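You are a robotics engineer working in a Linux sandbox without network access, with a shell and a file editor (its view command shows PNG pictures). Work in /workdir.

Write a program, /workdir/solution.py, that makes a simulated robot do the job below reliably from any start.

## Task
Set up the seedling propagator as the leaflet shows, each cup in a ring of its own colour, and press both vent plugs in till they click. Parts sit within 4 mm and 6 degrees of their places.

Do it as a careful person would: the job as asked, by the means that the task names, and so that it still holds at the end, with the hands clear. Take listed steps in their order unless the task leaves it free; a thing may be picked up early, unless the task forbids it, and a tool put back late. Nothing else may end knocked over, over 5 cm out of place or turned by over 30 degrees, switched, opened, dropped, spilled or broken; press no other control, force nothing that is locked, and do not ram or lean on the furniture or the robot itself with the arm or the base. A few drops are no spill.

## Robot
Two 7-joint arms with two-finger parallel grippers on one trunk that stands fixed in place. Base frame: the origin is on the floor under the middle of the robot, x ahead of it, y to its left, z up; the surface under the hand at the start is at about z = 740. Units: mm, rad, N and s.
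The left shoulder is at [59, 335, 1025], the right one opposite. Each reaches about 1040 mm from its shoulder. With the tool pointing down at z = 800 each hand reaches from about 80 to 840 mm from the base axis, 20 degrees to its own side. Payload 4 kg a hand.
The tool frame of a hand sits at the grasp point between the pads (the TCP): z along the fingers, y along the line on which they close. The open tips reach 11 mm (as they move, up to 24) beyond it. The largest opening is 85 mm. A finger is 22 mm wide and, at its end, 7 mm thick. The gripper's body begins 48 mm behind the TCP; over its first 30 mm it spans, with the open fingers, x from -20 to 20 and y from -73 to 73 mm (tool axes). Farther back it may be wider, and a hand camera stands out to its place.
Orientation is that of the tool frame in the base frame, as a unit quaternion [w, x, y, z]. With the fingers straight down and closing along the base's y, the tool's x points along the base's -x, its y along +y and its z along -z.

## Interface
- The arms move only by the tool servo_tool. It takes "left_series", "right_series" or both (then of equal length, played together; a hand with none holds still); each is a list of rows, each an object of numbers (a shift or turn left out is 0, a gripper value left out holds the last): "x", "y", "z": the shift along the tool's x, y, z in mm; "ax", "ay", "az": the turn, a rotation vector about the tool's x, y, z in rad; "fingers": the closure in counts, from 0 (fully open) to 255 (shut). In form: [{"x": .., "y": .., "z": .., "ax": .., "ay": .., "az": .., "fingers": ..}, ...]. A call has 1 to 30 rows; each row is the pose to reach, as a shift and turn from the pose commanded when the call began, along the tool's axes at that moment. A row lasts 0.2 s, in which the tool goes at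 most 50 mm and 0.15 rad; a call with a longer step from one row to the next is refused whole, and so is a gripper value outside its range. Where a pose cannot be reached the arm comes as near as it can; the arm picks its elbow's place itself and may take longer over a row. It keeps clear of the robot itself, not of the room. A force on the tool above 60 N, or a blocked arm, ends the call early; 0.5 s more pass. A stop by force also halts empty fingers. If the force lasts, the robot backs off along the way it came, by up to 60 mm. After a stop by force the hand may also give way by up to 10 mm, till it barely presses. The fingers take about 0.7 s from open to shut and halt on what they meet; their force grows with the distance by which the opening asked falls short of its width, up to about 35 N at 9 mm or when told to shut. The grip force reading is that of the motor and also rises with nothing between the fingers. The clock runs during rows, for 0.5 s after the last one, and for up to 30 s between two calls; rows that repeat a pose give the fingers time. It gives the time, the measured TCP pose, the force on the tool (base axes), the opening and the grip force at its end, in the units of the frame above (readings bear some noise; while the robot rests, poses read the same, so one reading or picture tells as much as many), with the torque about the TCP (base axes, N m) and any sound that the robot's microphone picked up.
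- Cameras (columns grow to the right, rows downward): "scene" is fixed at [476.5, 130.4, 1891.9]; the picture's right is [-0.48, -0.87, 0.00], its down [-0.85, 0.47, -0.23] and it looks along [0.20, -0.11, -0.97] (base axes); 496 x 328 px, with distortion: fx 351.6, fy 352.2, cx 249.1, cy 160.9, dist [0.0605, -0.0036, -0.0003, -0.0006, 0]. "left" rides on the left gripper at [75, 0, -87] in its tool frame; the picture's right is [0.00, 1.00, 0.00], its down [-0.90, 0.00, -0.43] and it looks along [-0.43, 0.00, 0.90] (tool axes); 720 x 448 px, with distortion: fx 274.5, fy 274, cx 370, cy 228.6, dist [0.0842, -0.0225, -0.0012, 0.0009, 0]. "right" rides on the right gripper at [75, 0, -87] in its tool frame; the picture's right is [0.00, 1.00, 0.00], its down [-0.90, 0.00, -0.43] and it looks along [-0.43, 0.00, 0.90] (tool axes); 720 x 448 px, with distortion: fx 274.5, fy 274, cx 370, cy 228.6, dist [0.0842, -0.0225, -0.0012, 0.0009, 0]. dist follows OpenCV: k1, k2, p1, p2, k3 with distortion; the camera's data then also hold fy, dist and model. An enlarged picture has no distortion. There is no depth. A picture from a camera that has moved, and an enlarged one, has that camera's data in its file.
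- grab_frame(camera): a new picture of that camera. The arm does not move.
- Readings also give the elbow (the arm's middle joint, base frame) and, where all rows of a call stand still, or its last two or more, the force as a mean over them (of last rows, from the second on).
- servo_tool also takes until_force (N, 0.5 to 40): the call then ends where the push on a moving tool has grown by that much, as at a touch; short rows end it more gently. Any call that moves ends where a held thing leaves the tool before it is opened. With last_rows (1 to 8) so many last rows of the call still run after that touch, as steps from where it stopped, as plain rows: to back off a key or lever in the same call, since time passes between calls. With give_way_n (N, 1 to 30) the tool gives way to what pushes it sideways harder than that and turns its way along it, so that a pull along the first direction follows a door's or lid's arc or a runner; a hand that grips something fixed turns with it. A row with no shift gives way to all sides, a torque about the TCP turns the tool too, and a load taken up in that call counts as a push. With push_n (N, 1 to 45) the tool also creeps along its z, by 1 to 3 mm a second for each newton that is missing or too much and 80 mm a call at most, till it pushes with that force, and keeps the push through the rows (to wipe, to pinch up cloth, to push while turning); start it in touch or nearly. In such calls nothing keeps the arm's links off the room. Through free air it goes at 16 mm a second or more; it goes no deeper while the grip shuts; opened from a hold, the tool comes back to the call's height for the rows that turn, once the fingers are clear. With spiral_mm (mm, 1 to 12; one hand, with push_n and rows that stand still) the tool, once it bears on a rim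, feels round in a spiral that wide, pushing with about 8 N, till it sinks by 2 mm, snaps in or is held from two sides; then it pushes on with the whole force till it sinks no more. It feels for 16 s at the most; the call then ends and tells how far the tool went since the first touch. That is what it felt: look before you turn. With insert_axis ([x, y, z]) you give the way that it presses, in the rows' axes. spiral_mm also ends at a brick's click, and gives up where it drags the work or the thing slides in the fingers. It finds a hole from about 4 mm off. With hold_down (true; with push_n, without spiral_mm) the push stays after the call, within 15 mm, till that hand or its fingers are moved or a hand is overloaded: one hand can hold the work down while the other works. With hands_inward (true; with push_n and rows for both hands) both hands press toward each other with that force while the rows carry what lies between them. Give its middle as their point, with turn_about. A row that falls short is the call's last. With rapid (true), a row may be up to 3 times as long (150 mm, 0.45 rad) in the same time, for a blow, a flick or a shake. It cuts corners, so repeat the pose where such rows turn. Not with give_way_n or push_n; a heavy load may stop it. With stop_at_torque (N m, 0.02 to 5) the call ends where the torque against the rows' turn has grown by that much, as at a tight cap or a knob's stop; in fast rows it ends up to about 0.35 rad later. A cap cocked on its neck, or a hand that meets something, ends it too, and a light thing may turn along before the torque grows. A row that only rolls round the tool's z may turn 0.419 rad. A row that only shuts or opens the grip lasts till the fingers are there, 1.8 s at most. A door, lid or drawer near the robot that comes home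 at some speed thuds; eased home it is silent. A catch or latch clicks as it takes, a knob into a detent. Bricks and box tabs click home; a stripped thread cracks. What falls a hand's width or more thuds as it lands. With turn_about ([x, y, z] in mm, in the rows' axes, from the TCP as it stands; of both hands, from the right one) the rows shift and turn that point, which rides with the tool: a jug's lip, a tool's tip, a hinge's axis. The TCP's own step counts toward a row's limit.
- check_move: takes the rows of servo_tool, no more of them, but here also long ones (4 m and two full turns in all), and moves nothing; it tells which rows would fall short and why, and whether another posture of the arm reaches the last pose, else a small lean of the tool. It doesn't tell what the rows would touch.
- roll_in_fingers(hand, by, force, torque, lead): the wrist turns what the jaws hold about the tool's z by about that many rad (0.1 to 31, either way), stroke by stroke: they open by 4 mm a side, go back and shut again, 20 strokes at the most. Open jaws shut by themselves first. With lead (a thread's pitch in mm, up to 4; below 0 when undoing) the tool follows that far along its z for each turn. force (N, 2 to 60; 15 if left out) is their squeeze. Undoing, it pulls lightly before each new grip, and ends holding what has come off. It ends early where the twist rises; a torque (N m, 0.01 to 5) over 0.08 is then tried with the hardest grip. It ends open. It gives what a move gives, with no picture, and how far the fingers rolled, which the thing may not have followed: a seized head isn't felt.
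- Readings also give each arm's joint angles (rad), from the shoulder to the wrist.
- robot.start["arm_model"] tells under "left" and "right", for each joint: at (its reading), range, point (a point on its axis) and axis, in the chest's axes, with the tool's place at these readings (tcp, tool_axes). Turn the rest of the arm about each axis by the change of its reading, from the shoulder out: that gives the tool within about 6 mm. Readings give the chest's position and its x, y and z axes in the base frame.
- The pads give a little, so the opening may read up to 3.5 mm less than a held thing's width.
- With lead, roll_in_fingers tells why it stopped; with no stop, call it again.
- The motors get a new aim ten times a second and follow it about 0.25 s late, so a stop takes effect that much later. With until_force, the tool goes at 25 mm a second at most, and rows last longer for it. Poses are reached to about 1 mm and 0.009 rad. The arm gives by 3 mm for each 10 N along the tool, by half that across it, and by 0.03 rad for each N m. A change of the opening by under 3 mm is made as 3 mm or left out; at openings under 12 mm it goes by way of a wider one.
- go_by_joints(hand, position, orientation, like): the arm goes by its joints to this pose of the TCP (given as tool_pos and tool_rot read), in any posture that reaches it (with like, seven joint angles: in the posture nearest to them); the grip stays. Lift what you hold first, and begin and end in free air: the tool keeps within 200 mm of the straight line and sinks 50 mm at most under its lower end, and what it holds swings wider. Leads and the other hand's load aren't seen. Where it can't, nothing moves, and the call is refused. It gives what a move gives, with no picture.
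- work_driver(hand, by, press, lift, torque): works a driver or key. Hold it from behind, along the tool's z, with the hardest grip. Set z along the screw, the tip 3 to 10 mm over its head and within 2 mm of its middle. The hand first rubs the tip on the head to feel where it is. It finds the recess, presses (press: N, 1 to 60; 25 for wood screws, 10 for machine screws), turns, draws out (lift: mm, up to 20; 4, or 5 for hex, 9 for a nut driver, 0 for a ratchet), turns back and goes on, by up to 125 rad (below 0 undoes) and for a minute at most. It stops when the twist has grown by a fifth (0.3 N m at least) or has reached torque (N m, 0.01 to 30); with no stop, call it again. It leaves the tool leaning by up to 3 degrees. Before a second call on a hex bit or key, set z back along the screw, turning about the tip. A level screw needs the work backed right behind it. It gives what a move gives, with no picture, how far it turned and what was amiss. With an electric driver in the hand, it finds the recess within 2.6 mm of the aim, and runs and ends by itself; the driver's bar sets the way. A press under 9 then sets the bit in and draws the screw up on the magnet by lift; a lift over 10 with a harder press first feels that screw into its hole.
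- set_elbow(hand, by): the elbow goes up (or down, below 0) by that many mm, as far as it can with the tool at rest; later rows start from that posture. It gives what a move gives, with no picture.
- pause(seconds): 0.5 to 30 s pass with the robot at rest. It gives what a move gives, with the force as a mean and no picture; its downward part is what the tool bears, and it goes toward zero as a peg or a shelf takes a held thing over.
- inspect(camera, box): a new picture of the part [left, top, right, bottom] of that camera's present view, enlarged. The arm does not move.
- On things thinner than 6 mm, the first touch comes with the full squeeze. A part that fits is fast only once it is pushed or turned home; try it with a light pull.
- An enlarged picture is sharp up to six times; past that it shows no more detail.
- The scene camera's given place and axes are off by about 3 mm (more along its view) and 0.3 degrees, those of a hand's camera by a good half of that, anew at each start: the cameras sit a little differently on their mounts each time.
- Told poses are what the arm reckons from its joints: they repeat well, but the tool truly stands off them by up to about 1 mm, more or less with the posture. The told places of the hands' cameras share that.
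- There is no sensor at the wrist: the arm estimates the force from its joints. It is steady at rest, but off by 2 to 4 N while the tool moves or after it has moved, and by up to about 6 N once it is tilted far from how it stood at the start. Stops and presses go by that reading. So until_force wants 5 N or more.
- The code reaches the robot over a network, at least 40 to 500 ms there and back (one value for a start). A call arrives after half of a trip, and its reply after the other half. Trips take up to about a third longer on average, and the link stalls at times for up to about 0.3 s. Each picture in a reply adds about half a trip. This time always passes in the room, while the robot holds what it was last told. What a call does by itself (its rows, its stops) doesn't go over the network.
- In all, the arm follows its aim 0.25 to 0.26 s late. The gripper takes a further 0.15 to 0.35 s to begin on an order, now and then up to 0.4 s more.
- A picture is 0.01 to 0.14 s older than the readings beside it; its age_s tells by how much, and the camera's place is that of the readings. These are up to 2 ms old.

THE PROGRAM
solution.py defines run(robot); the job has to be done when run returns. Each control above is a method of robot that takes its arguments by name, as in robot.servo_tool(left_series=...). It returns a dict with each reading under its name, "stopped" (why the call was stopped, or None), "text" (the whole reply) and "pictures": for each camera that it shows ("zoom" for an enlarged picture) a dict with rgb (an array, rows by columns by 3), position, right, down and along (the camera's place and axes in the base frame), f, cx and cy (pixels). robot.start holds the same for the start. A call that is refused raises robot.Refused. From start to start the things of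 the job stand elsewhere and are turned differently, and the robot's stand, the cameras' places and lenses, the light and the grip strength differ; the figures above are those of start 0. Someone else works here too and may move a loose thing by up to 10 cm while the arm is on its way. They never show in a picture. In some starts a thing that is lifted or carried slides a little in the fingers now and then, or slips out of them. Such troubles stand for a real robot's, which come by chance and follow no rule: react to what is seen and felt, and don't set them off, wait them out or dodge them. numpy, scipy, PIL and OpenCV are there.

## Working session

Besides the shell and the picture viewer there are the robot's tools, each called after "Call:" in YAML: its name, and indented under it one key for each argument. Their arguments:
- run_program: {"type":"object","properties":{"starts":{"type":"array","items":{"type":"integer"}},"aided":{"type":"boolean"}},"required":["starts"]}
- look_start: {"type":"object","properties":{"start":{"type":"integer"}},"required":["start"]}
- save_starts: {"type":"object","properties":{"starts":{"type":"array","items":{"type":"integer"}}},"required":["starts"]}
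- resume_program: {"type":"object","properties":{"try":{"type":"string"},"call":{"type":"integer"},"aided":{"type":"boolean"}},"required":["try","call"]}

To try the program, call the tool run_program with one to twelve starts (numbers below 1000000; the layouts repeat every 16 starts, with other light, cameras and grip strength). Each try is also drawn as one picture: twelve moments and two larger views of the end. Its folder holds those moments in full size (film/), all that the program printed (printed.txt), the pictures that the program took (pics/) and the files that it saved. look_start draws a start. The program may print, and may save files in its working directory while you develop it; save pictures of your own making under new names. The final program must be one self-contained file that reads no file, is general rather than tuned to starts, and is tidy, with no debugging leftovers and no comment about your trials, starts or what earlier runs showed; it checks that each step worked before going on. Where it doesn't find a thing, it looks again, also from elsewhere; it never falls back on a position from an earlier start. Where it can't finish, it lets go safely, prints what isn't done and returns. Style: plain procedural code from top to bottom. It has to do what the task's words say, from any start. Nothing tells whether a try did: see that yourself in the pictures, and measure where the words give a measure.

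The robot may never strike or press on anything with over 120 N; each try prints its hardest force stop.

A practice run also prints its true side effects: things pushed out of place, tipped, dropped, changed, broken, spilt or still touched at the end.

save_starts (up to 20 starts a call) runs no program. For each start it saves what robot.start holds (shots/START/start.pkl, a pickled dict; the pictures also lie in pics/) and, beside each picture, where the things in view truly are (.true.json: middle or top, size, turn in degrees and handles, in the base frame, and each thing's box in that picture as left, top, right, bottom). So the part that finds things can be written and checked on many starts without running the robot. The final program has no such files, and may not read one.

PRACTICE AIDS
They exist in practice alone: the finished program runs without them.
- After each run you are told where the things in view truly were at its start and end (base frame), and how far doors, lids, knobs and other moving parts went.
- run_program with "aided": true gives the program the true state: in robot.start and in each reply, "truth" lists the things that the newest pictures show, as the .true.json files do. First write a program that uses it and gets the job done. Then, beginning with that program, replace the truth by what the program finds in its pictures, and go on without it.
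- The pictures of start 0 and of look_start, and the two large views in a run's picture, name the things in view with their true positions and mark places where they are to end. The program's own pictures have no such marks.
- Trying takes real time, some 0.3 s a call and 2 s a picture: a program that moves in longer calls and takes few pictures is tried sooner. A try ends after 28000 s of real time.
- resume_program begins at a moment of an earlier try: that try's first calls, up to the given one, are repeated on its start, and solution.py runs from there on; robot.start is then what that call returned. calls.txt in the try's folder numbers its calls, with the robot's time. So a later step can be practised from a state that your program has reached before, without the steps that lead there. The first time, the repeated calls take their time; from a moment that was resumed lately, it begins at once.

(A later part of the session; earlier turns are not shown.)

View /workdir/runs/051_start1028/film.png

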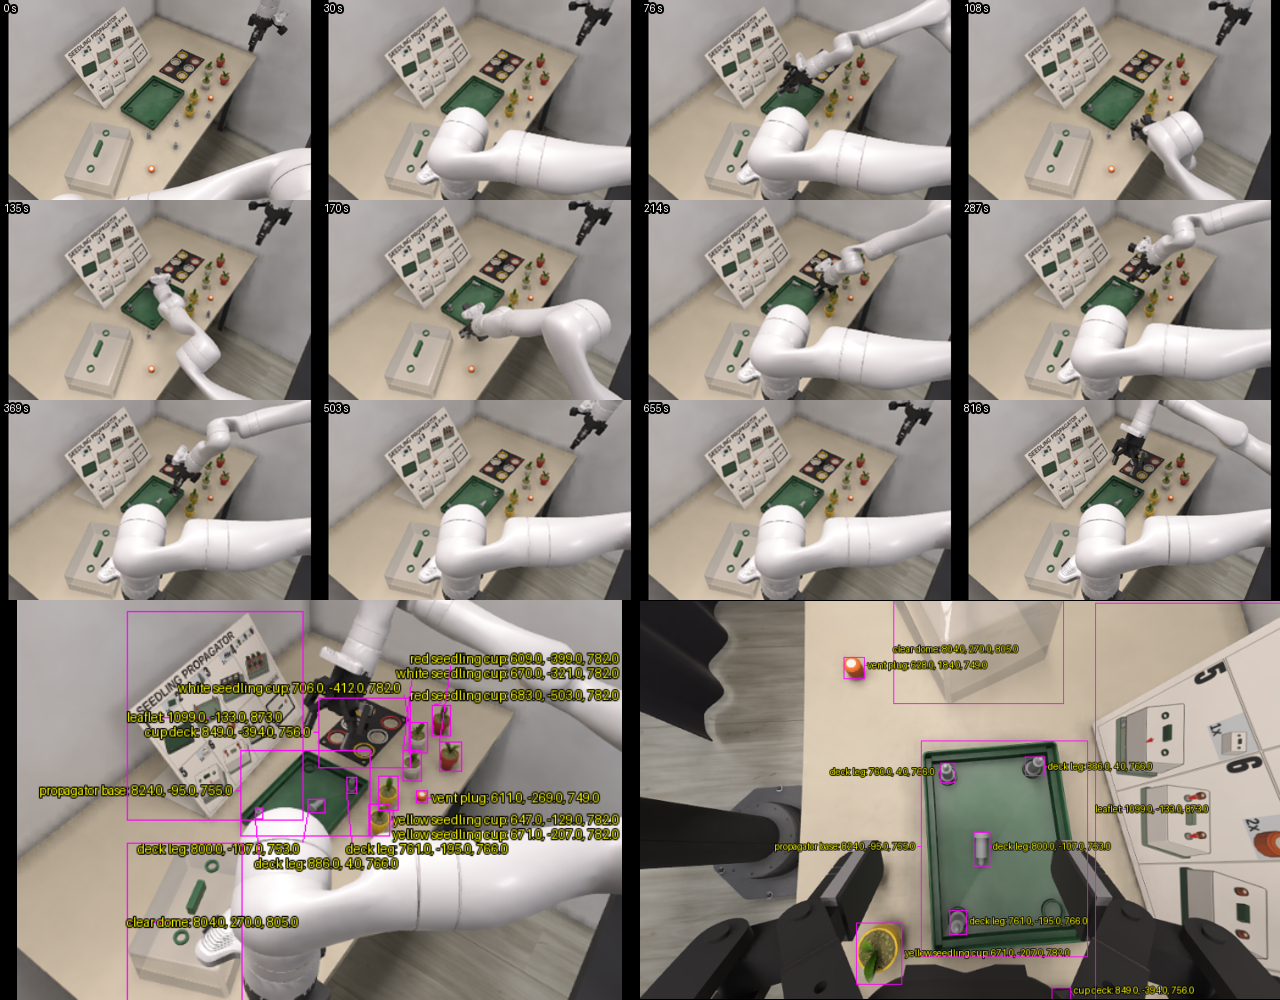

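```bash
cd /workdir; ls runs/051_start1028 runs/051_start1028/pics | head -30; wc -l runs/051_start1028/calls.txt; head -c 1500 runs/051_start1028/calls.txt
```

```text
runs/051_start1028:
calls.txt
film
film.png
pics
printed.txt
solution.py

runs/051_start1028/pics:
000_left.json
000_left.png
000_right.json
000_right.png
000_scene.json
000_scene.png
010_left.json
010_left.png
013_left.json
013_left.png
015_left.json
015_left.png
019_right.json
019_right.png
021_right.json
021_right.png
024_right.json
024_right.png
027_right.json
027_right.png
031_right.json
375 runs/051_start1028/calls.txt
1 1.0 s servo_tool
2 6.6 s servo_tool
3 9.0 s servo_tool
4 9.9 s servo_tool
5 15.5 s servo_tool
6 17.5 s servo_tool
7 19.4 s servo_tool
8 19.5 s grab_frame
9 22.3 s servo_tool
10 22.4 s grab_frame
11 25.8 s servo_tool
12 25.8 s grab_frame
13 29.5 s servo_tool
14 31.1 s servo_tool
15 31.2 s grab_frame
16 34.0 s servo_tool
17 34.1 s grab_frame
18 37.5 s servo_tool
19 37.5 s grab_frame
20 63.5 s servo_tool
21 63.5 s grab_frame
22 67.8 s servo_tool
23 69.7 s servo_tool
24 69.8 s grab_frame
25 71.2 s servo_tool
26 72.4 s servo_tool
27 75.6 s servo_tool
28 76.7 s servo_tool
29 76.8 s grab_frame
30 78.4 s servo_tool
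31 80.5 s servo_tool
32 81.5 s servo_tool
33 82.5 s servo_tool
34 84.0 s servo_tool
35 85.2 s servo_tool
36 86.7 s servo_tool
37 88.3 s servo_tool
38 88.4 s grab_frame
39 91.0 s servo_tool
40 92.7 s servo_tool
41 94.3 s servo_tool
42 95.8 s servo_tool
43 97.0 s servo_tool
44 101.4 s servo_tool
45 101.4 s grab_frame
46 105.6 s servo_tool
47 107.6 s servo_tool
48 107.7 s grab_frame
49 109.1 s servo_tool
50 110.2 s servo_tool
51 113.4 s servo_tool
52 113.5 s grab_frame
53 115.2 s servo_tool
54 117.2 s servo_tool
55 119.1 s servo_tool
56 120.0 s servo_tool
57 121.0 s servo_tool
58 122.7 s servo_tool
59 123.7 s servo_tool
60 124.7 s servo_tool
61 126.3 s servo_tool
62 127.3 s servo_tool
63 128.2 s servo_tool
64 129.2 s servo_tool
65 131.0 s servo_tool
66 131.9 s servo_tool
67 132.9 s servo_tool
68 133.9 s servo_tool
69 134.8 s servo_tool
70 136.6 s servo_tool
71 137.5 s servo
```

```bash
cd /workdir; sed -n 480,930p solution.py
```

```text
    return blocks_of(thing for thing in S['things'] if thing is not but)


def sightings(pics, part, near=None, span=None, but=None):
    """Parts of a kind, upright or fallen, that the pictures show where nothing else is known to be; the clearest first."""
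    base, matches = the('base')['pose'], []
    levels = (0, *LEVELS[part]) if near is None or within(base, near, 150, 115) else (0,)
    for kind, level in product([part] + [kind for kind in FALLEN if FALLEN[kind] == part], levels):
        yaws = (0,) if kind in ROUND else range(-180, 0, 3) if kind in BIG else range(0, 360, 6 if but else 15)
        where = (base, 150) if level and near is None else (near, span)
        matches += [(score, kind, pose) for score, pose in find(pics, kind, level, *where, yaws, most=12)
                    if score > 0.3 and within(base, pose, 130, 95) == (level > 0)]
    # One picture hardly tells how high a part stands, so the height that it is known to have counts in its favour.
    matches.sort(key=lambda match: -match[0] - 0.2 * (but is not None and match[2][3] == but['pose'][3]))
    found = []
    for score, kind, pose in matches:
        core = place(pose, 0.6 * underside(kind), 0.6 * height(kind))
        if on_table(pose) and gaps(core, np.vstack([blocks(but), blocks_of(found)])).min() > 0:
            found.append(dict(kind=kind, pose=pose, colour=own_colour(pics, kind, pose), slot=None, score=score))
    return found


def missing(pics, thing):
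    """Whether a fitted part ought to be in plain view, and isn't there."""
    covers = [cover['kind'] for cover in things(*BIG) if cover['pose'][3] > 0]
    exposed = 'plug' if 'dome' in covers else 'cup' if 'deck' in covers else 'leg'
    return thing['kind'] == exposed and thing['slot'] is not None and not shows(pics, exposed, thing['pose'])


def upset(pic, thing):
    """Whether a picture has a good view of a leg or cup, and doesn't show it upright in its place."""
    kind, pose = thing['kind'], thing['pose']
    if np.isnan(share([pic], 'free', place(pose, underside(kind), height(kind) / 2))):
        return False
    return find([pic], kind, pose[3], pose, 5)[0][0] < 0.5 if kind == 'cup' else fit(pic, kind, pose, 3.0)[0] < 0.45


def list_loose(pics, parts):
    """Lists as many parts as are still needed; sightings that a close look didn't bear out come last."""
    for part in parts:
        if open_slots(part):
            seen = sorted(sightings(pics, part), key=lambda thing: thing['score'] < 0.7 and any(
                apart(thing['pose'], spot) < 35 for spot in S['empty']))
            S['things'] += seen[:len(open_slots(part))]


def take_stock(pics):
    """Lists anew all that isn't fitted yet."""
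    for kind in ('table', 'leaflet', 'base'):
        yaws = range(-180, 0, 3) if kind == 'base' else range(-130, -49, 2)
        poses = [pose for score, pose in find(pics, kind, yaws=yaws, most=10)
                 if score > 0.3 and (kind == 'table' or on_table(place(pose, (0, 150 if kind == 'leaflet' else 0))))]
        if not things(kind):
            if not poses:
                raise Mishap('the %s was not found' % kind)
            S['things'].append(dict(kind=kind, pose=poses[0], slot=None))
        elif poses and kind == 'base':
            set_base(poses[0])
        elif poses:
            the(kind)['pose'] = poses[0]
    S['things'] = things('table', 'leaflet', 'base') + [thing for part in STEPS for thing in fitted(part)]
    list_loose(pics, BIG)
    S['things'] = [thing for thing in S['things'] if not missing(pics, thing)]
    for pic, dome in product(pics, things('dome')):
        if dome['pose'][3] == 0:
            # Its clear walls look much like metal.
            hide(pic, np.vstack([place(dome['pose'], frame(127, 92), h) for h in (0, 105)]))
    list_loose(pics, ROUND)


def stray_in(pic, near):
    """The kind of a part that the picture clearly shows where none is known to be."""
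    for part in STEPS:
        for seen in sightings([pic], part, near, 200) if open_slots(part) else ():
            if seen['score'] > 0.7 and all(apart(seen['pose'], thing['pose']) > 20 for thing in things(part)):
                return part
    return None


def locate(pic, kind, pose, span):
    """The exact pose of a thing that stands within a span of where it was; None if the picture doesn't show it."""
    yaws = (0,) if kind in ROUND else pose[2] + np.arange(-30, 31, 3)
    rough = find([pic], kind, pose[3], pose, span, yaws)[0][1]
    match, exact = best_fit(pic, kind, (pose, rough), 6.0)
    return np.r_[exact[:3], pose[3]] if match > CLEAR_MATCH else None


def lens_scale(pics):
    """By how much a camera's focal length is off: with the right one, its pictures agree on where the round parts are."""
    scales = np.arange(0.97, 1.03, 0.001)
    discord = 50 * abs(scales - 1)
    for thing in things(*ROUND):
        places = []
        for pic in pics:
            match, pose = fit(pic, thing['kind'], thing['pose'], 9.0)
            ray = place(pose, h=EDGES[thing['kind']][:, 4].mean()) - pic['position']
            rays = ray + np.outer(scales - 1, pic['along']) * (ray @ pic['along'])
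            if match > 0.3:
                places.append(pic['position'] + rays * ray[2] / rays[:, 2:])
        if places:
            discord += np.linalg.norm(places - np.mean(places, 0), axis=-1).sum(0)
    return scales[discord.argmin()]


# ---------------------------------------------------------------- moving

def tool(hand):
    """The measured place and axes of a hand."""
    w, x, y, z = S['now'][hand + '_tool_rot']
    return np.array(S['now'][hand + '_tool_pos']), Rotation.from_quat([x, y, z, w]).as_matrix()


def stance(hand):
    """The measured station of a hand."""
    p, R = tool(hand)
    return np.r_[p, np.degrees(np.arctan2([R[0, 1], R[2, 0]], [-R[1, 1], -R[2, 2]]))]


def opening(hand):
    return S['now'][hand + '_gripper_width']


def closure(width):
    return int(round(np.interp(width, [0, 8.8, 18.3, 35.3, 52.3, 68.5, 85], [255, 230, 200, 150, 100, 50, 0])))


def servo(hand, rows, **options):
    """Plays rows; gives why they were stopped, if they were."""
    S['now'] = S['robot'].servo_tool(**{hand + '_series': rows}, **options)
    S['heard'] += str(S['now'].get('heard') or '')
    return S['now']['stopped']


def row(p, R, to_p, to_R):
    """The row that leads from one place and set of axes to another."""
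    step = np.r_[R.T @ (to_p - p), Rotation.from_matrix(R.T @ to_R).as_rotvec()]
    return dict(zip(('x', 'y', 'z', 'ax', 'ay', 'az'), step.tolist()))


def fingers(hand, width):
    servo(hand, [dict(fingers=closure(width))])


def sweep(a, b, step):
    """The stations from a to b. The wrist goes straight, which keeps it within reach."""
    def stations(n):
        line = np.linspace(a, b, n + 1)
        line[:, :2] += (np.linspace(wrist(a), wrist(b), n + 1) - [wrist(station) for station in line])[:, :2]
        return line
    pace = np.linalg.norm(np.diff(stations(8)[:, :3], axis=0), axis=1).max()
    return list(stations(int(max(8 * pace / step, np.linalg.norm(b[3:] - a[3:]) / 7)) + 1)[1:])


def course(start, stations, step):
    """The stations, a step apart at most, of a way through some."""
    path = [start]
    for station in stations:
        path += sweep(path[-1], station, step)
    return path[1:]


def move(hand, *stations, width=None, step=35.0, **options):
    """Takes a hand through the stations. Only a move that feels its way may end short of them."""
    path = course(stance(hand), stations, step) + ([] if options else [stations[-1]])
    grip = {} if width is None else dict(fingers=closure(width))
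    p, R = tool(hand)
    for first in range(0, len(path), 25):
        part = path[first:first + 25]
        stopped = servo(hand, [dict(row(p, R, station[:3], axes(station)), **grip) for station in part], **options)
        p, R = part[-1][:3], axes(part[-1])
        if options and stopped:
            return
        if stopped or np.linalg.norm(tool(hand)[0] - p) > 15:
            raise Mishap('the %s hand did not get through: %s' % (hand, stopped or 'it fell short'))


def settle(hand, station):
    """Takes a hand to a station as exactly as it goes."""
    for _ in range(3):
        miss = stance(hand) - station
        if np.hypot(*miss[:2]) < 0.6 and abs(miss[2]) < 3 and np.abs(miss[3:]).max() < 0.3:
            break
        move(hand, station, step=20)


def feel_down(hand, station, step, force):
    """Lowers a hand to a station, or till it touches; gives how far above the station it is then."""
    move(hand, station, step=step, until_force=force)
    return stance(hand)[2] - station[2]


def clearance(stations, points, solid):
    return min(gaps(station[:3] + points @ axes(station).T, solid).min(initial=99) for station in stations)


def route(hand, a, b, points, solid):
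    """A way from a to b for points of the tool frame, high enough to pass over any loose part: its clearance, its stations."""
    floor = TABLE + 105 - min((points @ axes(end).T)[:, 2].min() for end in (a, b))
    best = (-1.0, [])
    for rise, back in sorted(patch(range(0, 241, 30), (0, 70, 140, 210)), key=sum):
        via = [shifted(end, max(floor + rise - end[2], 0), d) for end, d in ((a, 0), (a, back), (b, back), (b, 0))]
        path = course(via[0], via[1:], 25)
        if all(270 < np.linalg.norm(arm(hand, station)) < REACH + 8 for station in via + path):
            gap = clearance(path[1:], points, solid)
            if gap > best[0] + 1:
                best = (gap, (via if back else via[::3]) + [b])
            if gap > 24:
                break
    return best


def hand_outline(hand):
    """Points of a hand and of its load, in the tool frame."""
    points = tool_points(round(opening(hand)) if S['load'] else 85)[::3]
    return np.vstack([points, S['load']['outline']]) if S['load'] else points


def elbow_room(hand):
    return gaps(np.array([S['now'][hand + '_elbow']]), blocks_of(things('table'))).min(initial=999)


def mind_elbow(hand):
    """Raises an elbow that nears the wall, which swings it inward."""
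    if elbow_room(hand) < 175:
        S['now'] = S['robot'].set_elbow(hand=hand, by=float(225 - elbow_room(hand)))


def travel(hand, station):
    """Takes a hand to a station round all that is known; an empty one opens. Near the wall it goes in short stretches."""
    load = S['load']
    gap, stations = route(hand, stance(hand), station, hand_outline(hand), blocks(load and load['thing']))
    if gap < 5:
        raise Mishap('there is no free way for the %s hand' % hand)
    path = course(stance(hand), stations, 32)
    while path:
        count = int(np.clip((elbow_room(hand) - 70) / 42, 2, 24))
        move(hand, *path[:count], width=None if load else 85)
        path = path[count:]
        mind_elbow(hand)


def parking(hand):
    return np.array([500.0, 390 * SIDE[hand], 1080, 0, 5])


def park(hand):
    unwind(hand)
    if np.linalg.norm(stance(hand) - parking(hand)) > 20:
        travel(hand, parking(hand))


def get_ready(hand):
    """Gets the other hand out of a hand's way."""
    park('left' if hand == 'right' else 'right')
    unwind(hand)


def unfold(hand):
    """Turns a hand's camera to the front, the way round that its last joint allows."""
    model = S['robot'].start['arm_model'][hand]
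    way = float(np.sign(model['at'][6] * model['axis'][6][2]))
    servo(hand, [dict(az=0.14 * way), dict(az=0.28 * way)])
    spot = (480.0, 300 * SIDE[hand], 1020)
    move(hand, np.r_[spot, 150 * way, 0], np.r_[spot, 0, 0], parking(hand), width=85)


def unwind(hand):
    """Brings an arm with an empty hand into its plain posture, high above the table, if its joints have wound up."""
    joints = S['now'][hand + '_joint angles']
    if (np.abs(joints[::2]) < (2.0, 2.0, 1.3, 1.6)).all() and joints[1] > 0 and elbow_room(hand) > 85:
        return
    station = np.array([640.0, 280 * SIDE[hand], 1090, 0, 50])
    with suppress(Mishap):
        travel(hand, station)
    if stance(hand)[2] > TABLE + 240:
        x, y, z, w = Rotation.from_matrix(axes(station)).as_quat().tolist()
        S['now'] = S['robot'].go_by_joints(hand=hand, position=station[:3].tolist(), orientation=[w, x, y, z], like=PLAIN_POSTURE)


def shoot(hand):
    pic = S['robot'].grab_frame(camera=hand)['pictures'][hand]
    scale = S['lens'].get(hand, 1.0)
    return dict(pic, f=pic['f'] * scale, fy=pic.get('fy', pic['f']) * scale), *tool(hand), opening(hand)


def look(hand):
    return develop(*shoot(hand), S['tint'][hand])


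def survey():
    """Looks over the whole table with both hands, each time from other places."""
    dx, dy = circle(45, 5)[S['surveys'] % 5] if S['surveys'] else (0, 0)
    S['surveys'] += 1
    pics = {}
    for hand, side in SIDE.items():
        get_ready(hand)
        shots = []
        for x, y, z, tilt in ((510, 350, 1020, 17), (740, 350, 1050, 47), (560, 60, 1020, 30)):
            travel(hand, np.array([x + dx, y * side - 40 + dy, z, 0, tilt]))
            shots.append(shoot(hand))
        S['tint'][hand] = table_tint([shot[0] for shot in shots])
        pics[hand] = [develop(*shot, S['tint'][hand]) for shot in shots]
    take_stock(pics['left'] + pics['right'])
    S['lens'] = S['lens'] or {hand: lens_scale(pics[hand]) for hand in SIDE}


# ---------------------------------------------------------------- planning

# How parts are held: their width there, how high and how far behind their middle the fingertips' lower edge is, the
# openings before and in the grip, the hand's headings from the part's yaw (any, if none) and its tilts, the best first.
# A fallen part is stood up on its foot by a change of the hand's tilt, the lean.
TILTS = (35, 40, 30, 45, 25, 50, 55, 60, 65)
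LEG = dict(width=15, low=17, behind=4, wide=38, shut=0, tilts=TILTS)
CUP = dict(width=45, low=35.5, behind=3, wide=63, shut=41, tilts=TILTS)
PLUG = dict(width=26, low=6.5, behind=3, wide=46, shut=0, tilts=TILTS)
DECK = dict(width=50, low=7.5, behind=2, wide=70, shut=0, tilts=TILTS, turns=(90, 270))
DOME = dict(width=60, low=108.5, behind=2, wide=80, shut=0, tilts=TILTS, turns=(90, 270))
GRIPS = {
    'leg': [LEG], 'cup': [CUP], 'plug': [PLUG], 'deck': [DECK], 'dome': [DOME],
    'fallen leg': [dict(LEG, low=2.5, behind=-3, wide=31, turns=(180,), tilts=(60, 65), lean=-97, foot=(-23.8, 11.6)),
                   dict(LEG, low=2.5, behind=-3, wide=31, turns=(0,), tilts=(-30, -35), lean=97, foot=(-23.8, 11.6))],
    'fallen cup': [dict(CUP, low=12, behind=-4, wide=66, turns=(180,), tilts=(55, 60, 50, 65, 45), lean=-77, foot=(-40.4, 14.1)),
                   dict(CUP, low=12, behind=-4, wide=66, turns=(0,), tilts=(-20, -25, -15, -30, -10), lean=77, foot=(-40.4, 14.1))],
}
# Grips that serve to put a part down elsewhere, turned the way that its own grip needs.
DETOUR_GRIPS = {
    'deck': [DECK, dict(DECK, width=6, behind=6, wide=26, turns=(0, 180))],
    'dome': [DOME, dict(DOME, width=12, behind=6, wide=32, turns=(0, 180))],
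    'fallen leg': [dict(LEG, low=2.5, behind=behind, wide=31, turns=(turn,)) for turn, behind in ((0, 3), (180, -1))],
    'fallen cup': [dict(CUP, low=12, behind=behind, wide=66, turns=(turn,)) for turn, behind in ((0, 3), (180, 1))],
}
# The shut fingertips on top of a part, to press it in or to roll it.
TOUCHES = {kind: dict(width=0, low=top, behind=0) for kind, top in (('plug', 19), ('fallen leg', 16), ('fallen cup', 45))}


def gripped(grip, tilt):
    """Where the middle of a gripped part's underside is in the tool frame."""
    edge = (np.copysign(11, -tilt), 0, tip(grip['width']))
    return edge + (grip['behind'], 0, -grip['low']) @ axes(np.array([0, 0, 0, 0, tilt]))


def foot(pose, grip):
    """The point of a gripped part that is set down on its goal."""
    u, h = grip.get('foot', (0, 0))
    return place(pose, (u, 0), h)


def effort(hand, station, width, solid):
    """How awkward a station is: turned far, near the end of the arm's reach, on the other side, or close to things.

    The elbow tends to line up behind the hand, so it needs room there.
    """
    line = arm(hand, station)
    near, far = np.linalg.norm(line), np.linalg.norm(line + up(110))
    turn = abs(wrap(station[3] - np.degrees(np.arctan2(line[1], line[0]))))
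    across = max(-station[1] * SIDE[hand], 0)
    if far > REACH or near < 300 or turn > 125 or across > 290:
        return np.inf
    gap = gaps(station[:3] + tool_points(width) @ axes(station).T, solid)
    room = gaps(wrist(station)[None] - FOREARM * axes(station)[:, 2], solid).min()
    crowded = (0.5 * np.maximum(12 - gap, 0) + 20 * np.maximum(2 - gap, 0)).sum() + max(160 - room, 0) / 25
    return turn / 30 * (1 + max(400 - near, 0) / 60) + max(far - 680, 0) / 15 + across / 200 + crowded


def easiest(hand, pose, turns, tilt, middle, width, solid):
    """The least effort with which a hand holds a part at a pose, and the station for it."""
    if turns:
        headings = wrap(pose[2] + np.array(turns))
    else:
        headings = np.degrees(np.arctan2(pose[1] - 335 * SIDE[hand], pose[0])) + np.arange(-90, 91, 10)
    stations = [holding(pose, az, tilt, middle) for az in headings]
    return min(((effort(hand, station, width, solid), station) for station in stations), key=lambda pair: pair[0])


def plans(kind, pose, goal, grips, solid):
    """The ways in which one hand takes a part from a pose to a goal, the easiest first. Those tried in vain count as harder."""
    found = []
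    for hand, grip in product(SIDE, grips):
        for rank, tilt in enumerate(grip['tilts']):
            first, take = easiest(hand, pose, grip.get('turns'), tilt, gripped(grip, tilt), grip['wide'], solid)
            if first < 60:
                second, put = easiest(hand, goal, None if 'lean' in grip else grip.get('turns'), tilt + grip.get('lean', 0),
                                      (foot(pose, grip) - take[:3]) @ axes(take), grip['width'] + 8, solid)
                tries = sum(np.abs(take - other).max() < 12 for other in S['tried'])
                found.append(dict(effort=first + second + 0.55 * rank + 2 * tries, hand=hand, grip=grip, take=take, put=put,
                                  goal=goal, outline=(place(pose, underside(kind)) - take[:3]) @ axes(take)))
    return sorted((plan for plan in found if plan['effort'] < 100), key=lambda plan: plan['effort'])


def passable(plan, solid):
    points = np.vstack([tool_points(plan['grip']['width'])[::3], plan['outline']])
    return route(plan['hand'], plan['take'], plan['put'], points, solid)[0] > 18


def free_spots(kind, near, yaws, solid):
    """Poses on the table with room for a part; those near a place and not turned far from the first yaw come first."""
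    spots = [np.r_[place(the('table')['pose'], uv)[:2], yaw, 0]
             for uv in patch(range(-480, 481, 30), range(-270, 91, 30)) for yaw in yaws]
    spots.sort(key=lambda spot: apart(spot, near) / 100 + abs(spot[2] - yaws[0]) / 30)
    return (spot for spot in spots if on_table(place(spot, underside(kind))) and gaps(place(spot, underside(kind)), solid).min() > 30)


def detour(kind, pose, goal, solid):
    """A plan to put a part down on a free spot from which a hand takes it to its goal, or stands it up, with ease."""
    yaws = (180 if kind in FALLEN else goal[2]) + np.array([0, 1, -1, 2, -2, 3, -3, 4, -4]) * (25 if kind in FALLEN else 15)
    pairs = ((first, second) for spot in islice(free_spots(kind, pose, yaws, solid), 1500)
             for first in plans(kind, pose, spot, DETOUR_GRIPS[kind], solid)[:1]
             for second in plans(kind, spot, spot if kind in FALLEN else goal, GRIPS[kind], solid)[:1] if second['effort'] < 7)
    pairs = sorted(islice(pairs, 100), key=lambda pair: pair[0]['effort'] + pair[1]['effort'])
    return next((first for first, second in pairs[:30] if passable(first, solid) and passable(second, solid)), None)


def rolling(kind, pose, solid):
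    """A plan to roll a fallen part that lies too tight for a grip toward the side where it has more room."""
    ways = [side * unit(pose[2] + 90) for side in (-1, 1)]
    way = max(ways, key=lambda way: np.minimum(gaps(place(pose, underside(kind), 6) + 20 * way, solid), 20).sum())
    options = [(*easiest(hand, pose, None, tilt, gripped(TOUCHES[kind], tilt), 0, solid), hand) for hand in SIDE for tilt in TILTS]
    cost, take, hand = min(options, key=lambda option: option[0])
    return dict(effort=cost + 25, hand=hand, take=take, goal=pose, way=way) if cost < 60 else None


def plan_for(thing, goal):
    """How to move a part next: to its goal (with none, upright onto a free spot) or, if it lies badly, to a better spot first."""
    kind, pose, solid = thing['kind'], thing['pose'], blocks(thing)
    goals = islice(free_spots(FALLEN.get(kind, kind), pose, (0,), solid), 0, 60, 6) if goal is None else [goal]
    options = sorted((plan for goal in goals for plan in plans(kind, pose, goal, GRIPS[kind], solid)), key=lambda plan: plan['effort'])
    askew = kind in BIG and pose[3] > 0
    plan = None if askew else next((plan for plan in options[:30] if passable(plan, solid)), None)
    if kind in DETOUR_GRIPS and (plan is None or plan['effort'] > 9):
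        other = detour(kind, pose, goal, solid)
        if other and (plan is None or other['effort'] < plan['effort'] + 3):
            plan = other
    if kind in FALLEN and (plan is None or plan['effort'] > 25):
        return rolling(kind, pose, solid) or plan
    return plan


def candidates(kind):
    """The loose parts of a kind with their slots, in the order in which to take them.

    Fallen ones and those in the base already go first; the others are paired with the slots from right to left.
    A deck that has to come out again is cleared of its cups first.
    """
    def slots_for(colour):
        return sorted((slot for slot in open_slots(kind) if slot_colour(kind, slot) == colour),
                      key=lambda slot: slot_pose(kind, slot)[1])
    parts = sorted((thing for thing in things(kind) if thing['slot'] is None), key=lambda thing: thing['pose'][1])
    if kind == 'deck' and any(deck['pose'][3] > 0 for deck in parts) and any(cup['pose'][3] > 0 for cup in things('cup')):
        return [(cup, None) for cup in things('cup') if cup['pose'][3] > 0]
    pairs = [(thing, None) for thing in things(*FALLEN) if FALLEN[thing['kind']] == kind]
    pairs += [(part, min(slots_for(part['colour']), key=lambda slot: apart(slot_pose(kind, slot), part['pose'])))
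```

```bash
cd /workdir; sed -n 930,1342p solution.py
```

```text
    pairs += [(part, min(slots_for(part['colour']), key=lambda slot: apart(slot_pose(kind, slot), part['pose'])))
              for part in parts if part['pose'][3] > 2 and slots_for(part['colour'])]
    for slot in open_slots(kind):
        colour = slot_colour(kind, slot)
        fitting = [part for part in parts if part['colour'] == colour]
        if fitting:
            pairs.append((fitting[min(slots_for(colour).index(slot), len(fitting) - 1)], slot))
    return pairs + [(part, open_slots(kind)[0]) for part in parts if not slots_for(part['colour'])]


def choose(kind):
    """The part to move next, its slot (None if it is only to be put down better) and the plan. Those hemmed in wait."""
    options = []
    for thing, slot in candidates(kind):
        goal = None if slot is None else slot_pose(kind, slot)
        plan = plan_for(thing, goal)
        if plan:
            options.append((thing, slot if plan['goal'] is goal else None, plan))
            if plan['effort'] < 15:
                break
    if not options:
        raise Mishap('no %s was found within reach' % kind)
    thing, slot, plan = min(options, key=lambda option: option[2]['effort'])
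    S['tried'].append(plan['take'])
    return thing, slot, plan


# ---------------------------------------------------------------- the job

# Bringing a part in: how far above and short of its place it is looked at, from how high and in what steps the hand
# feels its way down, how much too high it is on a rim, and how far aside its seat is sought then.
LANDINGS = {
    'leg': dict(rise=50, back=52, feel=12, step=3.0, rim=3.2, seek=1.8),
    'deck': dict(rise=30, back=60, feel=18, step=3.0, rim=6.5, seek=2.5),
    'cup': dict(rise=95, back=55, feel=40, step=3.0, rim=9.5, seek=4.0),
    'dome': dict(rise=90, back=0, feel=26, step=1.2, rim=4.8, seek=1.8),
    'plug': dict(rise=30, back=40, feel=12, step=3.0, rim=6.0, seek=2.0),
}
HOLES = {'leg': 'socket', 'plug': 'vent'}
SEEK = [(0, 0), (-1, 0), (1, 0), (0, 1), (0, -1), (-1, 1), (1, -1), (-1, -1), (1, 1)]


def viewpoint(hand, station, kind):
    """From where a hand sees what it grips at a station."""
    view = shifted(station, 125, 70) if kind in BIG else shifted(station, 110, 30)
    line = arm(hand, view)
    view[:3] -= line * max(1 - REACH / np.linalg.norm(line), 0)
    return view


def examine(thing, plan):
    """Takes a close look at a loose part and brings its entry up to date; tells whether the plan still suits it."""
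    hand, kind, before = plan['hand'], thing['kind'], thing['pose']
    travel(hand, viewpoint(hand, plan['take'], kind))
    pic = look(hand)
    if kind not in BIG:
        seen = sightings([pic], FALLEN.get(kind, kind), before, 45, thing)
        if not seen or seen[0]['score'] < 0.4:
            S['empty'].append(before)
            raise Mishap('the %s is not where it was' % kind)
        thing.update(seen[0])
    if thing['kind'] not in FALLEN:
        pose = locate(pic, thing['kind'], thing['pose'], 15)
        if pose is None or not shows([pic], thing['kind'], pose):
            raise Mishap('the %s is not where it was' % kind)
        thing.update(pose=pose, colour=own_colour([pic], thing['kind'], pose))
    stray = not S['wary'] and stray_in(pic, before)
    if stray:
        S['wary'] = True
        raise Mishap('a %s has been moved' % stray)
    return thing['kind'] == kind and apart(thing['pose'], before) < 20 and abs(wrap(thing['pose'][2] - before[2])) < 35


def holds(hand, grip):
    return max(grip['width'] - 3.6, grip['shut'] + 1.3) < opening(hand) < grip['width'] + 4


def pick(thing, plan):
    """Grips a part and lifts it a little."""
    hand, grip, kind, pose = plan['hand'], plan['grip'], thing['kind'], thing['pose']
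    az, tilt = plan['take'][3:]
    az += min((wrap(pose[2] + turn - az) for turn in grip.get('turns', ())), key=abs, default=0)
    take = holding(pose, az, tilt, gripped(grip, tilt))
    rise = height(kind) - grip['low'] + 8
    while rise < 90 and clearance([shifted(take, rise)], tool_points(grip['wide']), blocks(thing)) < 8:
        rise += 10
    move(hand, shifted(take, 100), shifted(take, rise), width=grip['wide'])
    mind_elbow(hand)
    if feel_down(hand, take, 10, 8) > (3 if pose[3] == 0 else 10):
        raise Mishap('something is in the way at the ' + kind)
    match, seen = (1.0, pose) if kind in FALLEN else fit(look(hand), kind, pose)
    if match < CLEAR_MATCH or apart(seen, pose) > (6 if kind in BIG else 4):
        raise Mishap('the %s is not between the fingers' % kind)
    fingers(hand, grip['shut'])
    if not holds(hand, grip):
        raise Mishap('the %s was not gripped' % kind)
    p, R = tool(hand)
    S['load'] = dict(thing=thing, hand=hand, grip=grip, origin=stance(hand), middle=(foot(pose, grip) - p) @ R, up=R[2],
                     yaw=pose[2] - stance(hand)[3], outline=(place(pose, underside(kind)) - p) @ R,
                     bias=(place(pose) - place(seen)) @ R * (kind in BIG))
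    move(hand, shifted(stance(hand), 25), step=13)


def load_pose():
    load = S['load']
    p, R = tool(load['hand'])
    x, y, z = p + R @ load['middle']
    return np.array([x, y, stance(load['hand'])[3] + load['yaw'], z - TABLE])


def check_load():
    load = S['load']
    if not holds(load['hand'], load['grip']):
        raise Mishap('the %s has slipped out' % load['thing']['kind'])


def measure_load(pic):
    """Measures how the part really sits in the fingers.

    The base is seen from farther off than a big part in the hand. The bias takes out what the camera's own error makes of that.
    """
    load = S['load']
    kind = load['thing']['kind']
    starts = [load_pose() - (0, 0, 0, slip) for slip in ((0, 5, 10) if kind in BIG else (0,))]
    match, pose = best_fit(pic, kind, starts, 7.0)
    if match < CLEAR_MATCH:
        raise Mishap('the %s sits badly in the fingers' % kind)
    p, R = tool(load['hand'])
    low = load['grip']['low']
    load.update(middle=(place(pose, h=low) - p) @ R - low * load['up'] + load['bias'], yaw=pose[2] - stance(load['hand'])[3])


def load_station(goal, like):
    """The station, turned much like another, at which the part in the hand has a given pose."""
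    load = S['load']
    turn = wrap(goal[2] - load['yaw'] - like[3], 180) if load['thing']['kind'] in BIG else 0
    return holding(goal, like[3] + turn, like[4], load['middle'])


def let_go():
    load = S['load']
    load['thing']['pose'], S['load'] = load_pose(), None
    fingers(load['hand'], load['grip']['width'] + 8)
    move(load['hand'], shifted(stance(load['hand']), 70), step=20)


def put_down(thing, plan):
    """Sets the part in the hand down on the table."""
    hand, station = plan['hand'], load_station(plan['goal'], plan['put'])
    travel(hand, shifted(station, 25))
    feel_down(hand, shifted(station, -4 if 'lean' in plan['grip'] else -1), 4, 5)
    check_load()
    let_go()
    thing['pose'][3] = 0


def roll_clear(thing, plan):
    """Rolls a fallen part aside under the shut fingertips in short strokes; it goes half as far as they do."""
    hand, way, (az, tilt) = plan['hand'], np.r_[plan['way'], 0, 0], plan['take'][3:]
    top = holding(thing['pose'], az, tilt, gripped(TOUCHES[thing['kind']], tilt))
    move(hand, shifted(top, 90), shifted(top, 50), width=0)
    for along in (-3, 4, 11):
        move(hand, shifted(top + along * way, 14))
        feel_down(hand, shifted(top + along * way, -5), 3, 5)
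        touch = shifted(stance(hand), -1.5)
        move(hand, touch, touch + 14 * way, touch + 14 * way, shifted(touch + 14 * way, 16), step=4)
    move(hand, shifted(stance(hand), 70), step=20)


def hover(hand, station, kind):
    """Carries the part to near a station, where the camera sees both it and its place."""
    landing, points, solid = LANDINGS[kind], hand_outline(hand), blocks(S['load']['thing'])
    for rise in range(landing['rise'], 130, 8):
        near = shifted(station, rise, landing['back'])
        if clearance(sweep(near, shifted(station, rise), 20) + [near], points, solid) > 9:
            break
    travel(hand, near)
    check_load()
    if np.abs(S['now'][hand + '_joint angles'][4::2]).max() > 2.8:
        raise Mishap('the %s wrist is about to reach its end stop' % hand)


def find_carrier(pic, kind):
    """Measures what a kind of part is set on, and so where the base is."""
    carrier = the(STEPS[kind][0])
    pose = locate(pic, carrier['kind'], carrier['pose'], 110)
    if pose is None:
        raise Mishap('the %s is not where it was' % carrier['kind'])
    set_base(pose)


def check_deck(pic):
    """A blow can knock the deck off its legs. It has to come out again then, and the cups before it."""
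    deck, base = (locate(pic, kind, the(kind)['pose'], 25) for kind in ('deck', 'base'))
    if deck is not None and base is not None and (apart(deck, base) > 5.5 or abs(wrap(deck[2] - base[2], 180)) > 3.5):
        for thing in things('deck', 'cup'):
            thing['slot'] = None
        raise Mishap('the deck has come off its legs')


def sight_base(plan, kind):
    """Measures the base and checks what is in it while the hand is still empty: a big part will hide it."""
    hand = plan['hand']
    travel(hand, shifted(plan['put'], TABLE + 145 - plan['put'][2], 2 * plan['put'][4] - 15))
    if kind == 'deck':
        # Open fingers hide the near legs.
        fingers(hand, 20)
    pic = look(hand)
    find_carrier(pic, kind)
    if kind == 'dome':
        check_deck(pic)
    before = 'cup' if kind == 'dome' else 'leg'
    for thing in fitted(before):
        if missing([pic], thing) or upset(pic, thing):
            thing['slot'] = None
    if open_slots(before):
        raise Mishap('a %s is out of its place' % before)


def aim(hand, kind, slot, like):
    """Brings the part in the hand near its slot and measures both; gives the station that seats it."""
    for attempt in range(3):
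        expected = slot_pose(kind, slot)
        hover(hand, load_station(expected, like), kind)
        pic = look(hand)
        measure_load(pic)
        if kind == 'deck':
            hide(pic, place(load_pose(), frame(113, 78), 3))
        find_carrier(pic, kind)
        goal = slot_pose(kind, slot)
        if apart(goal, expected) < 8:
            if kind in BIG and attempt == 0:
                goal = expected if kind == 'deck' else (goal + expected) / 2
            if kind in HOLES:
                goal[:2] = fit(pic, HOLES[kind], np.r_[goal[:3], the(STEPS[kind][0])['pose'][3]], 4.5)[1][:2]
            return load_station(goal, like)
    raise Mishap('the place for the %s does not keep still' % kind)


def touch_down(hand, station, kind):
    """Sets the part down at a station from a little above; gives how much too high it stays."""
    feel = LANDINGS[kind]['feel']
    lift = station[2] + feel - stance(hand)[2]
    if lift > 3:
        move(hand, shifted(stance(hand), lift), step=10)
    settle(hand, shifted(station, feel))
    check_load()
    return feel_down(hand, shifted(station, -1), LANDINGS[kind]['step'], 5)


def seek_seat(hand, station, kind):
    """Sets a part down; where it lands too high, tries all round for the deepest spot."""
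    landing = LANDINGS[kind]
    spots, heights = [station + np.r_[aside, 0, 0, 0] * landing['seek'] for aside in SEEK], []
    for spot in spots:
        heights.append(touch_down(hand, spot, kind))
        if heights[-1] < landing['rim'] or np.ptp(heights) > 4:
            break
    if heights[-1] > min(heights) + 1:
        touch_down(hand, spots[np.argmin(heights)], kind)


def seat_dome(hand, station):
    """Sets the dome down inside the base's rim. Where it catches it swings toward that side, and is tried the other way.

    One that gets part of the way in has tipped in the fingers, and has to be gripped anew.
    """
    landing = LANDINGS['dome']
    for _ in range(3):
        excess = touch_down(hand, station, 'dome')
        if excess < landing['rim']:
            return
        if excess < 2 * landing['rim']:
            break
        swing = load_pose()[:2] - (station[:3] + axes(station) @ S['load']['middle'])[:2]
        station = station - np.r_[swing / np.linalg.norm(swing), 0, 0, 0] * landing['seek']
    raise Mishap('the dome stays on the rim')


def lower(hand, station, kind):
    """Lowers the part onto its seat."""
    move(hand, shifted(station, stance(hand)[2] - station[2]))
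    if feel_down(hand, shifted(station, LANDINGS[kind]['feel']), 10, 8) > 8:
        raise Mishap('something is in the way of the ' + kind)
    if kind == 'dome':
        seat_dome(hand, station)
    else:
        seek_seat(hand, station, kind)


def seated(hand, station, kind, slot):
    """Looks at a part that has been let go; gives the picture and the part's pose."""
    travel(hand, viewpoint(hand, station, kind))
    pic = look(hand)
    find_carrier(pic, kind)
    goal = slot_pose(kind, slot)
    pose = locate(pic, kind, goal, 12)
    if pose is None or not shows([pic], kind, pose) or apart(pose, goal) > (6 if kind == 'dome' else 4.5):
        raise Mishap('the %s does not sit in its place' % kind)
    return pic, pose


def press(hand, like, pose):
    """Presses a plug with the shut fingertips, harder and harder till it clicks."""
    top = holding(pose, *like[3:], gripped(TOUCHES['plug'], like[4]))
    move(hand, shifted(top, 70), shifted(top, 30), width=0)
    move(hand, shifted(top, 6))
    feel_down(hand, shifted(top, -8), 3, 5)
    # A push straight down would shove the base away from the shoulder, as the arm gives.
    line = arm(hand, top) * (1, 1, 0)
    way = up(-0.96) - 0.28 * line / np.linalg.norm(line)
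    for force in (20, 28, 36, 45):
        if 'snap' not in S['heard']:
            servo(hand, [dict(z=0.0)] * (force // 2), push_n=force, insert_axis=(way @ tool(hand)[1]).tolist())
    servo(hand, [dict(zip('xyz', (-back * way @ tool(hand)[1]).tolist())) for back in (10, 20, 32, 45, 55, 55)])


def install(thing, slot, plan):
    """Sets the part in the hand in its slot, and checks it."""
    hand, kind = plan['hand'], thing['kind']
    station = aim(hand, kind, slot, plan['put'])
    S['heard'] = ''
    lower(hand, station, kind)
    let_go()
    pic, pose = seated(hand, station, kind, slot)
    if kind == 'deck':
        S['rings'] = [colour_at([pic], pose, 25.3, 6, uv) for uv in RINGS]
    if kind == 'cup':
        check_deck(pic)
    if kind == 'plug':
        for _ in range(2):
            if 'snap' not in S['heard']:
                press(hand, station, pose)
                pic, pose = seated(hand, station, kind, slot)
        if 'snap' not in S['heard']:
            raise Mishap('the plug did not click')
    thing.update(slot=slot, pose=slot_pose(kind, slot))


def advance(kind):
    """Takes one part of a kind a step further; tells whether it is fitted now."""
    thing, slot, plan = choose(kind)
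    get_ready(plan['hand'])
    if kind in BIG and slot is not None:
        sight_base(plan, kind)
    if not examine(thing, plan) or slot is not None and thing['colour'] != slot_colour(kind, slot):
        return False
    if 'way' in plan:
        roll_clear(thing, plan)
        survey()
        return False
    pick(thing, plan)
    if slot is None:
        put_down(thing, plan)
        if thing['kind'] in FALLEN:
            survey()
        return False
    install(thing, slot, plan)
    S.update(wary=False, tried=[])
    return True


def withdraw():
    """Puts back what is held, lets go and lifts the hands clear."""
    load = S['load']
    if load and holds(load['hand'], load['grip']):
        try:
            travel(load['hand'], shifted(load['origin'], 40))
        except (Mishap, S['robot'].Refused) as why:
            print('Setting the part down where it is:', why)
        feel_down(load['hand'], shifted(stance(load['hand']), load['origin'][2] - stance(load['hand'])[2]), 10, 5)
        let_go()
    S['load'] = None
    for hand in SIDE:
        if stance(hand)[2] < TABLE + 240:
            fingers(hand, min(opening(hand) + 8, 85))
            with suppress(Mishap):
                move(hand, shifted(stance(hand), min(TABLE + 240 - stance(hand)[2], 110)), step=20)


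def assemble():
    """Fits the parts in the leaflet's order. After a mishap it surveys the table anew; it gives up when nothing helps."""
    setbacks, lost = 0, True
    for _ in range(70):
        try:
            if lost:
                withdraw()
                survey()
                lost = False
            kind = next((kind for kind in STEPS if open_slots(kind)), None)
            if kind is None or setbacks > 14:
                return
            setbacks = 0 if advance(kind) else setbacks + 1
        except (Mishap, S['robot'].Refused) as why:
            print('Looking again, as', why)
            setbacks, lost = setbacks + 1, True
            if setbacks > 15:
                return


def run(robot):
    S.update(robot=robot, now=robot.start, things=[], tint={}, lens={}, load=None, heard='', wary=False, tried=[], empty=[], surveys=0)
    try:
        for hand in SIDE:
            unfold(hand)
        assemble()
        withdraw()
        for hand in SIDE:
            park(hand)
    except (Mishap, robot.Refused) as why:
        print('Stopped, as', why)
    undone = ['%d %s(s) not fitted' % (len(open_slots(kind)), kind) for kind in STEPS if open_slots(kind)]
    print('Not done: ' + ', '.join(undone) if undone else 'The propagator is set up.')
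```

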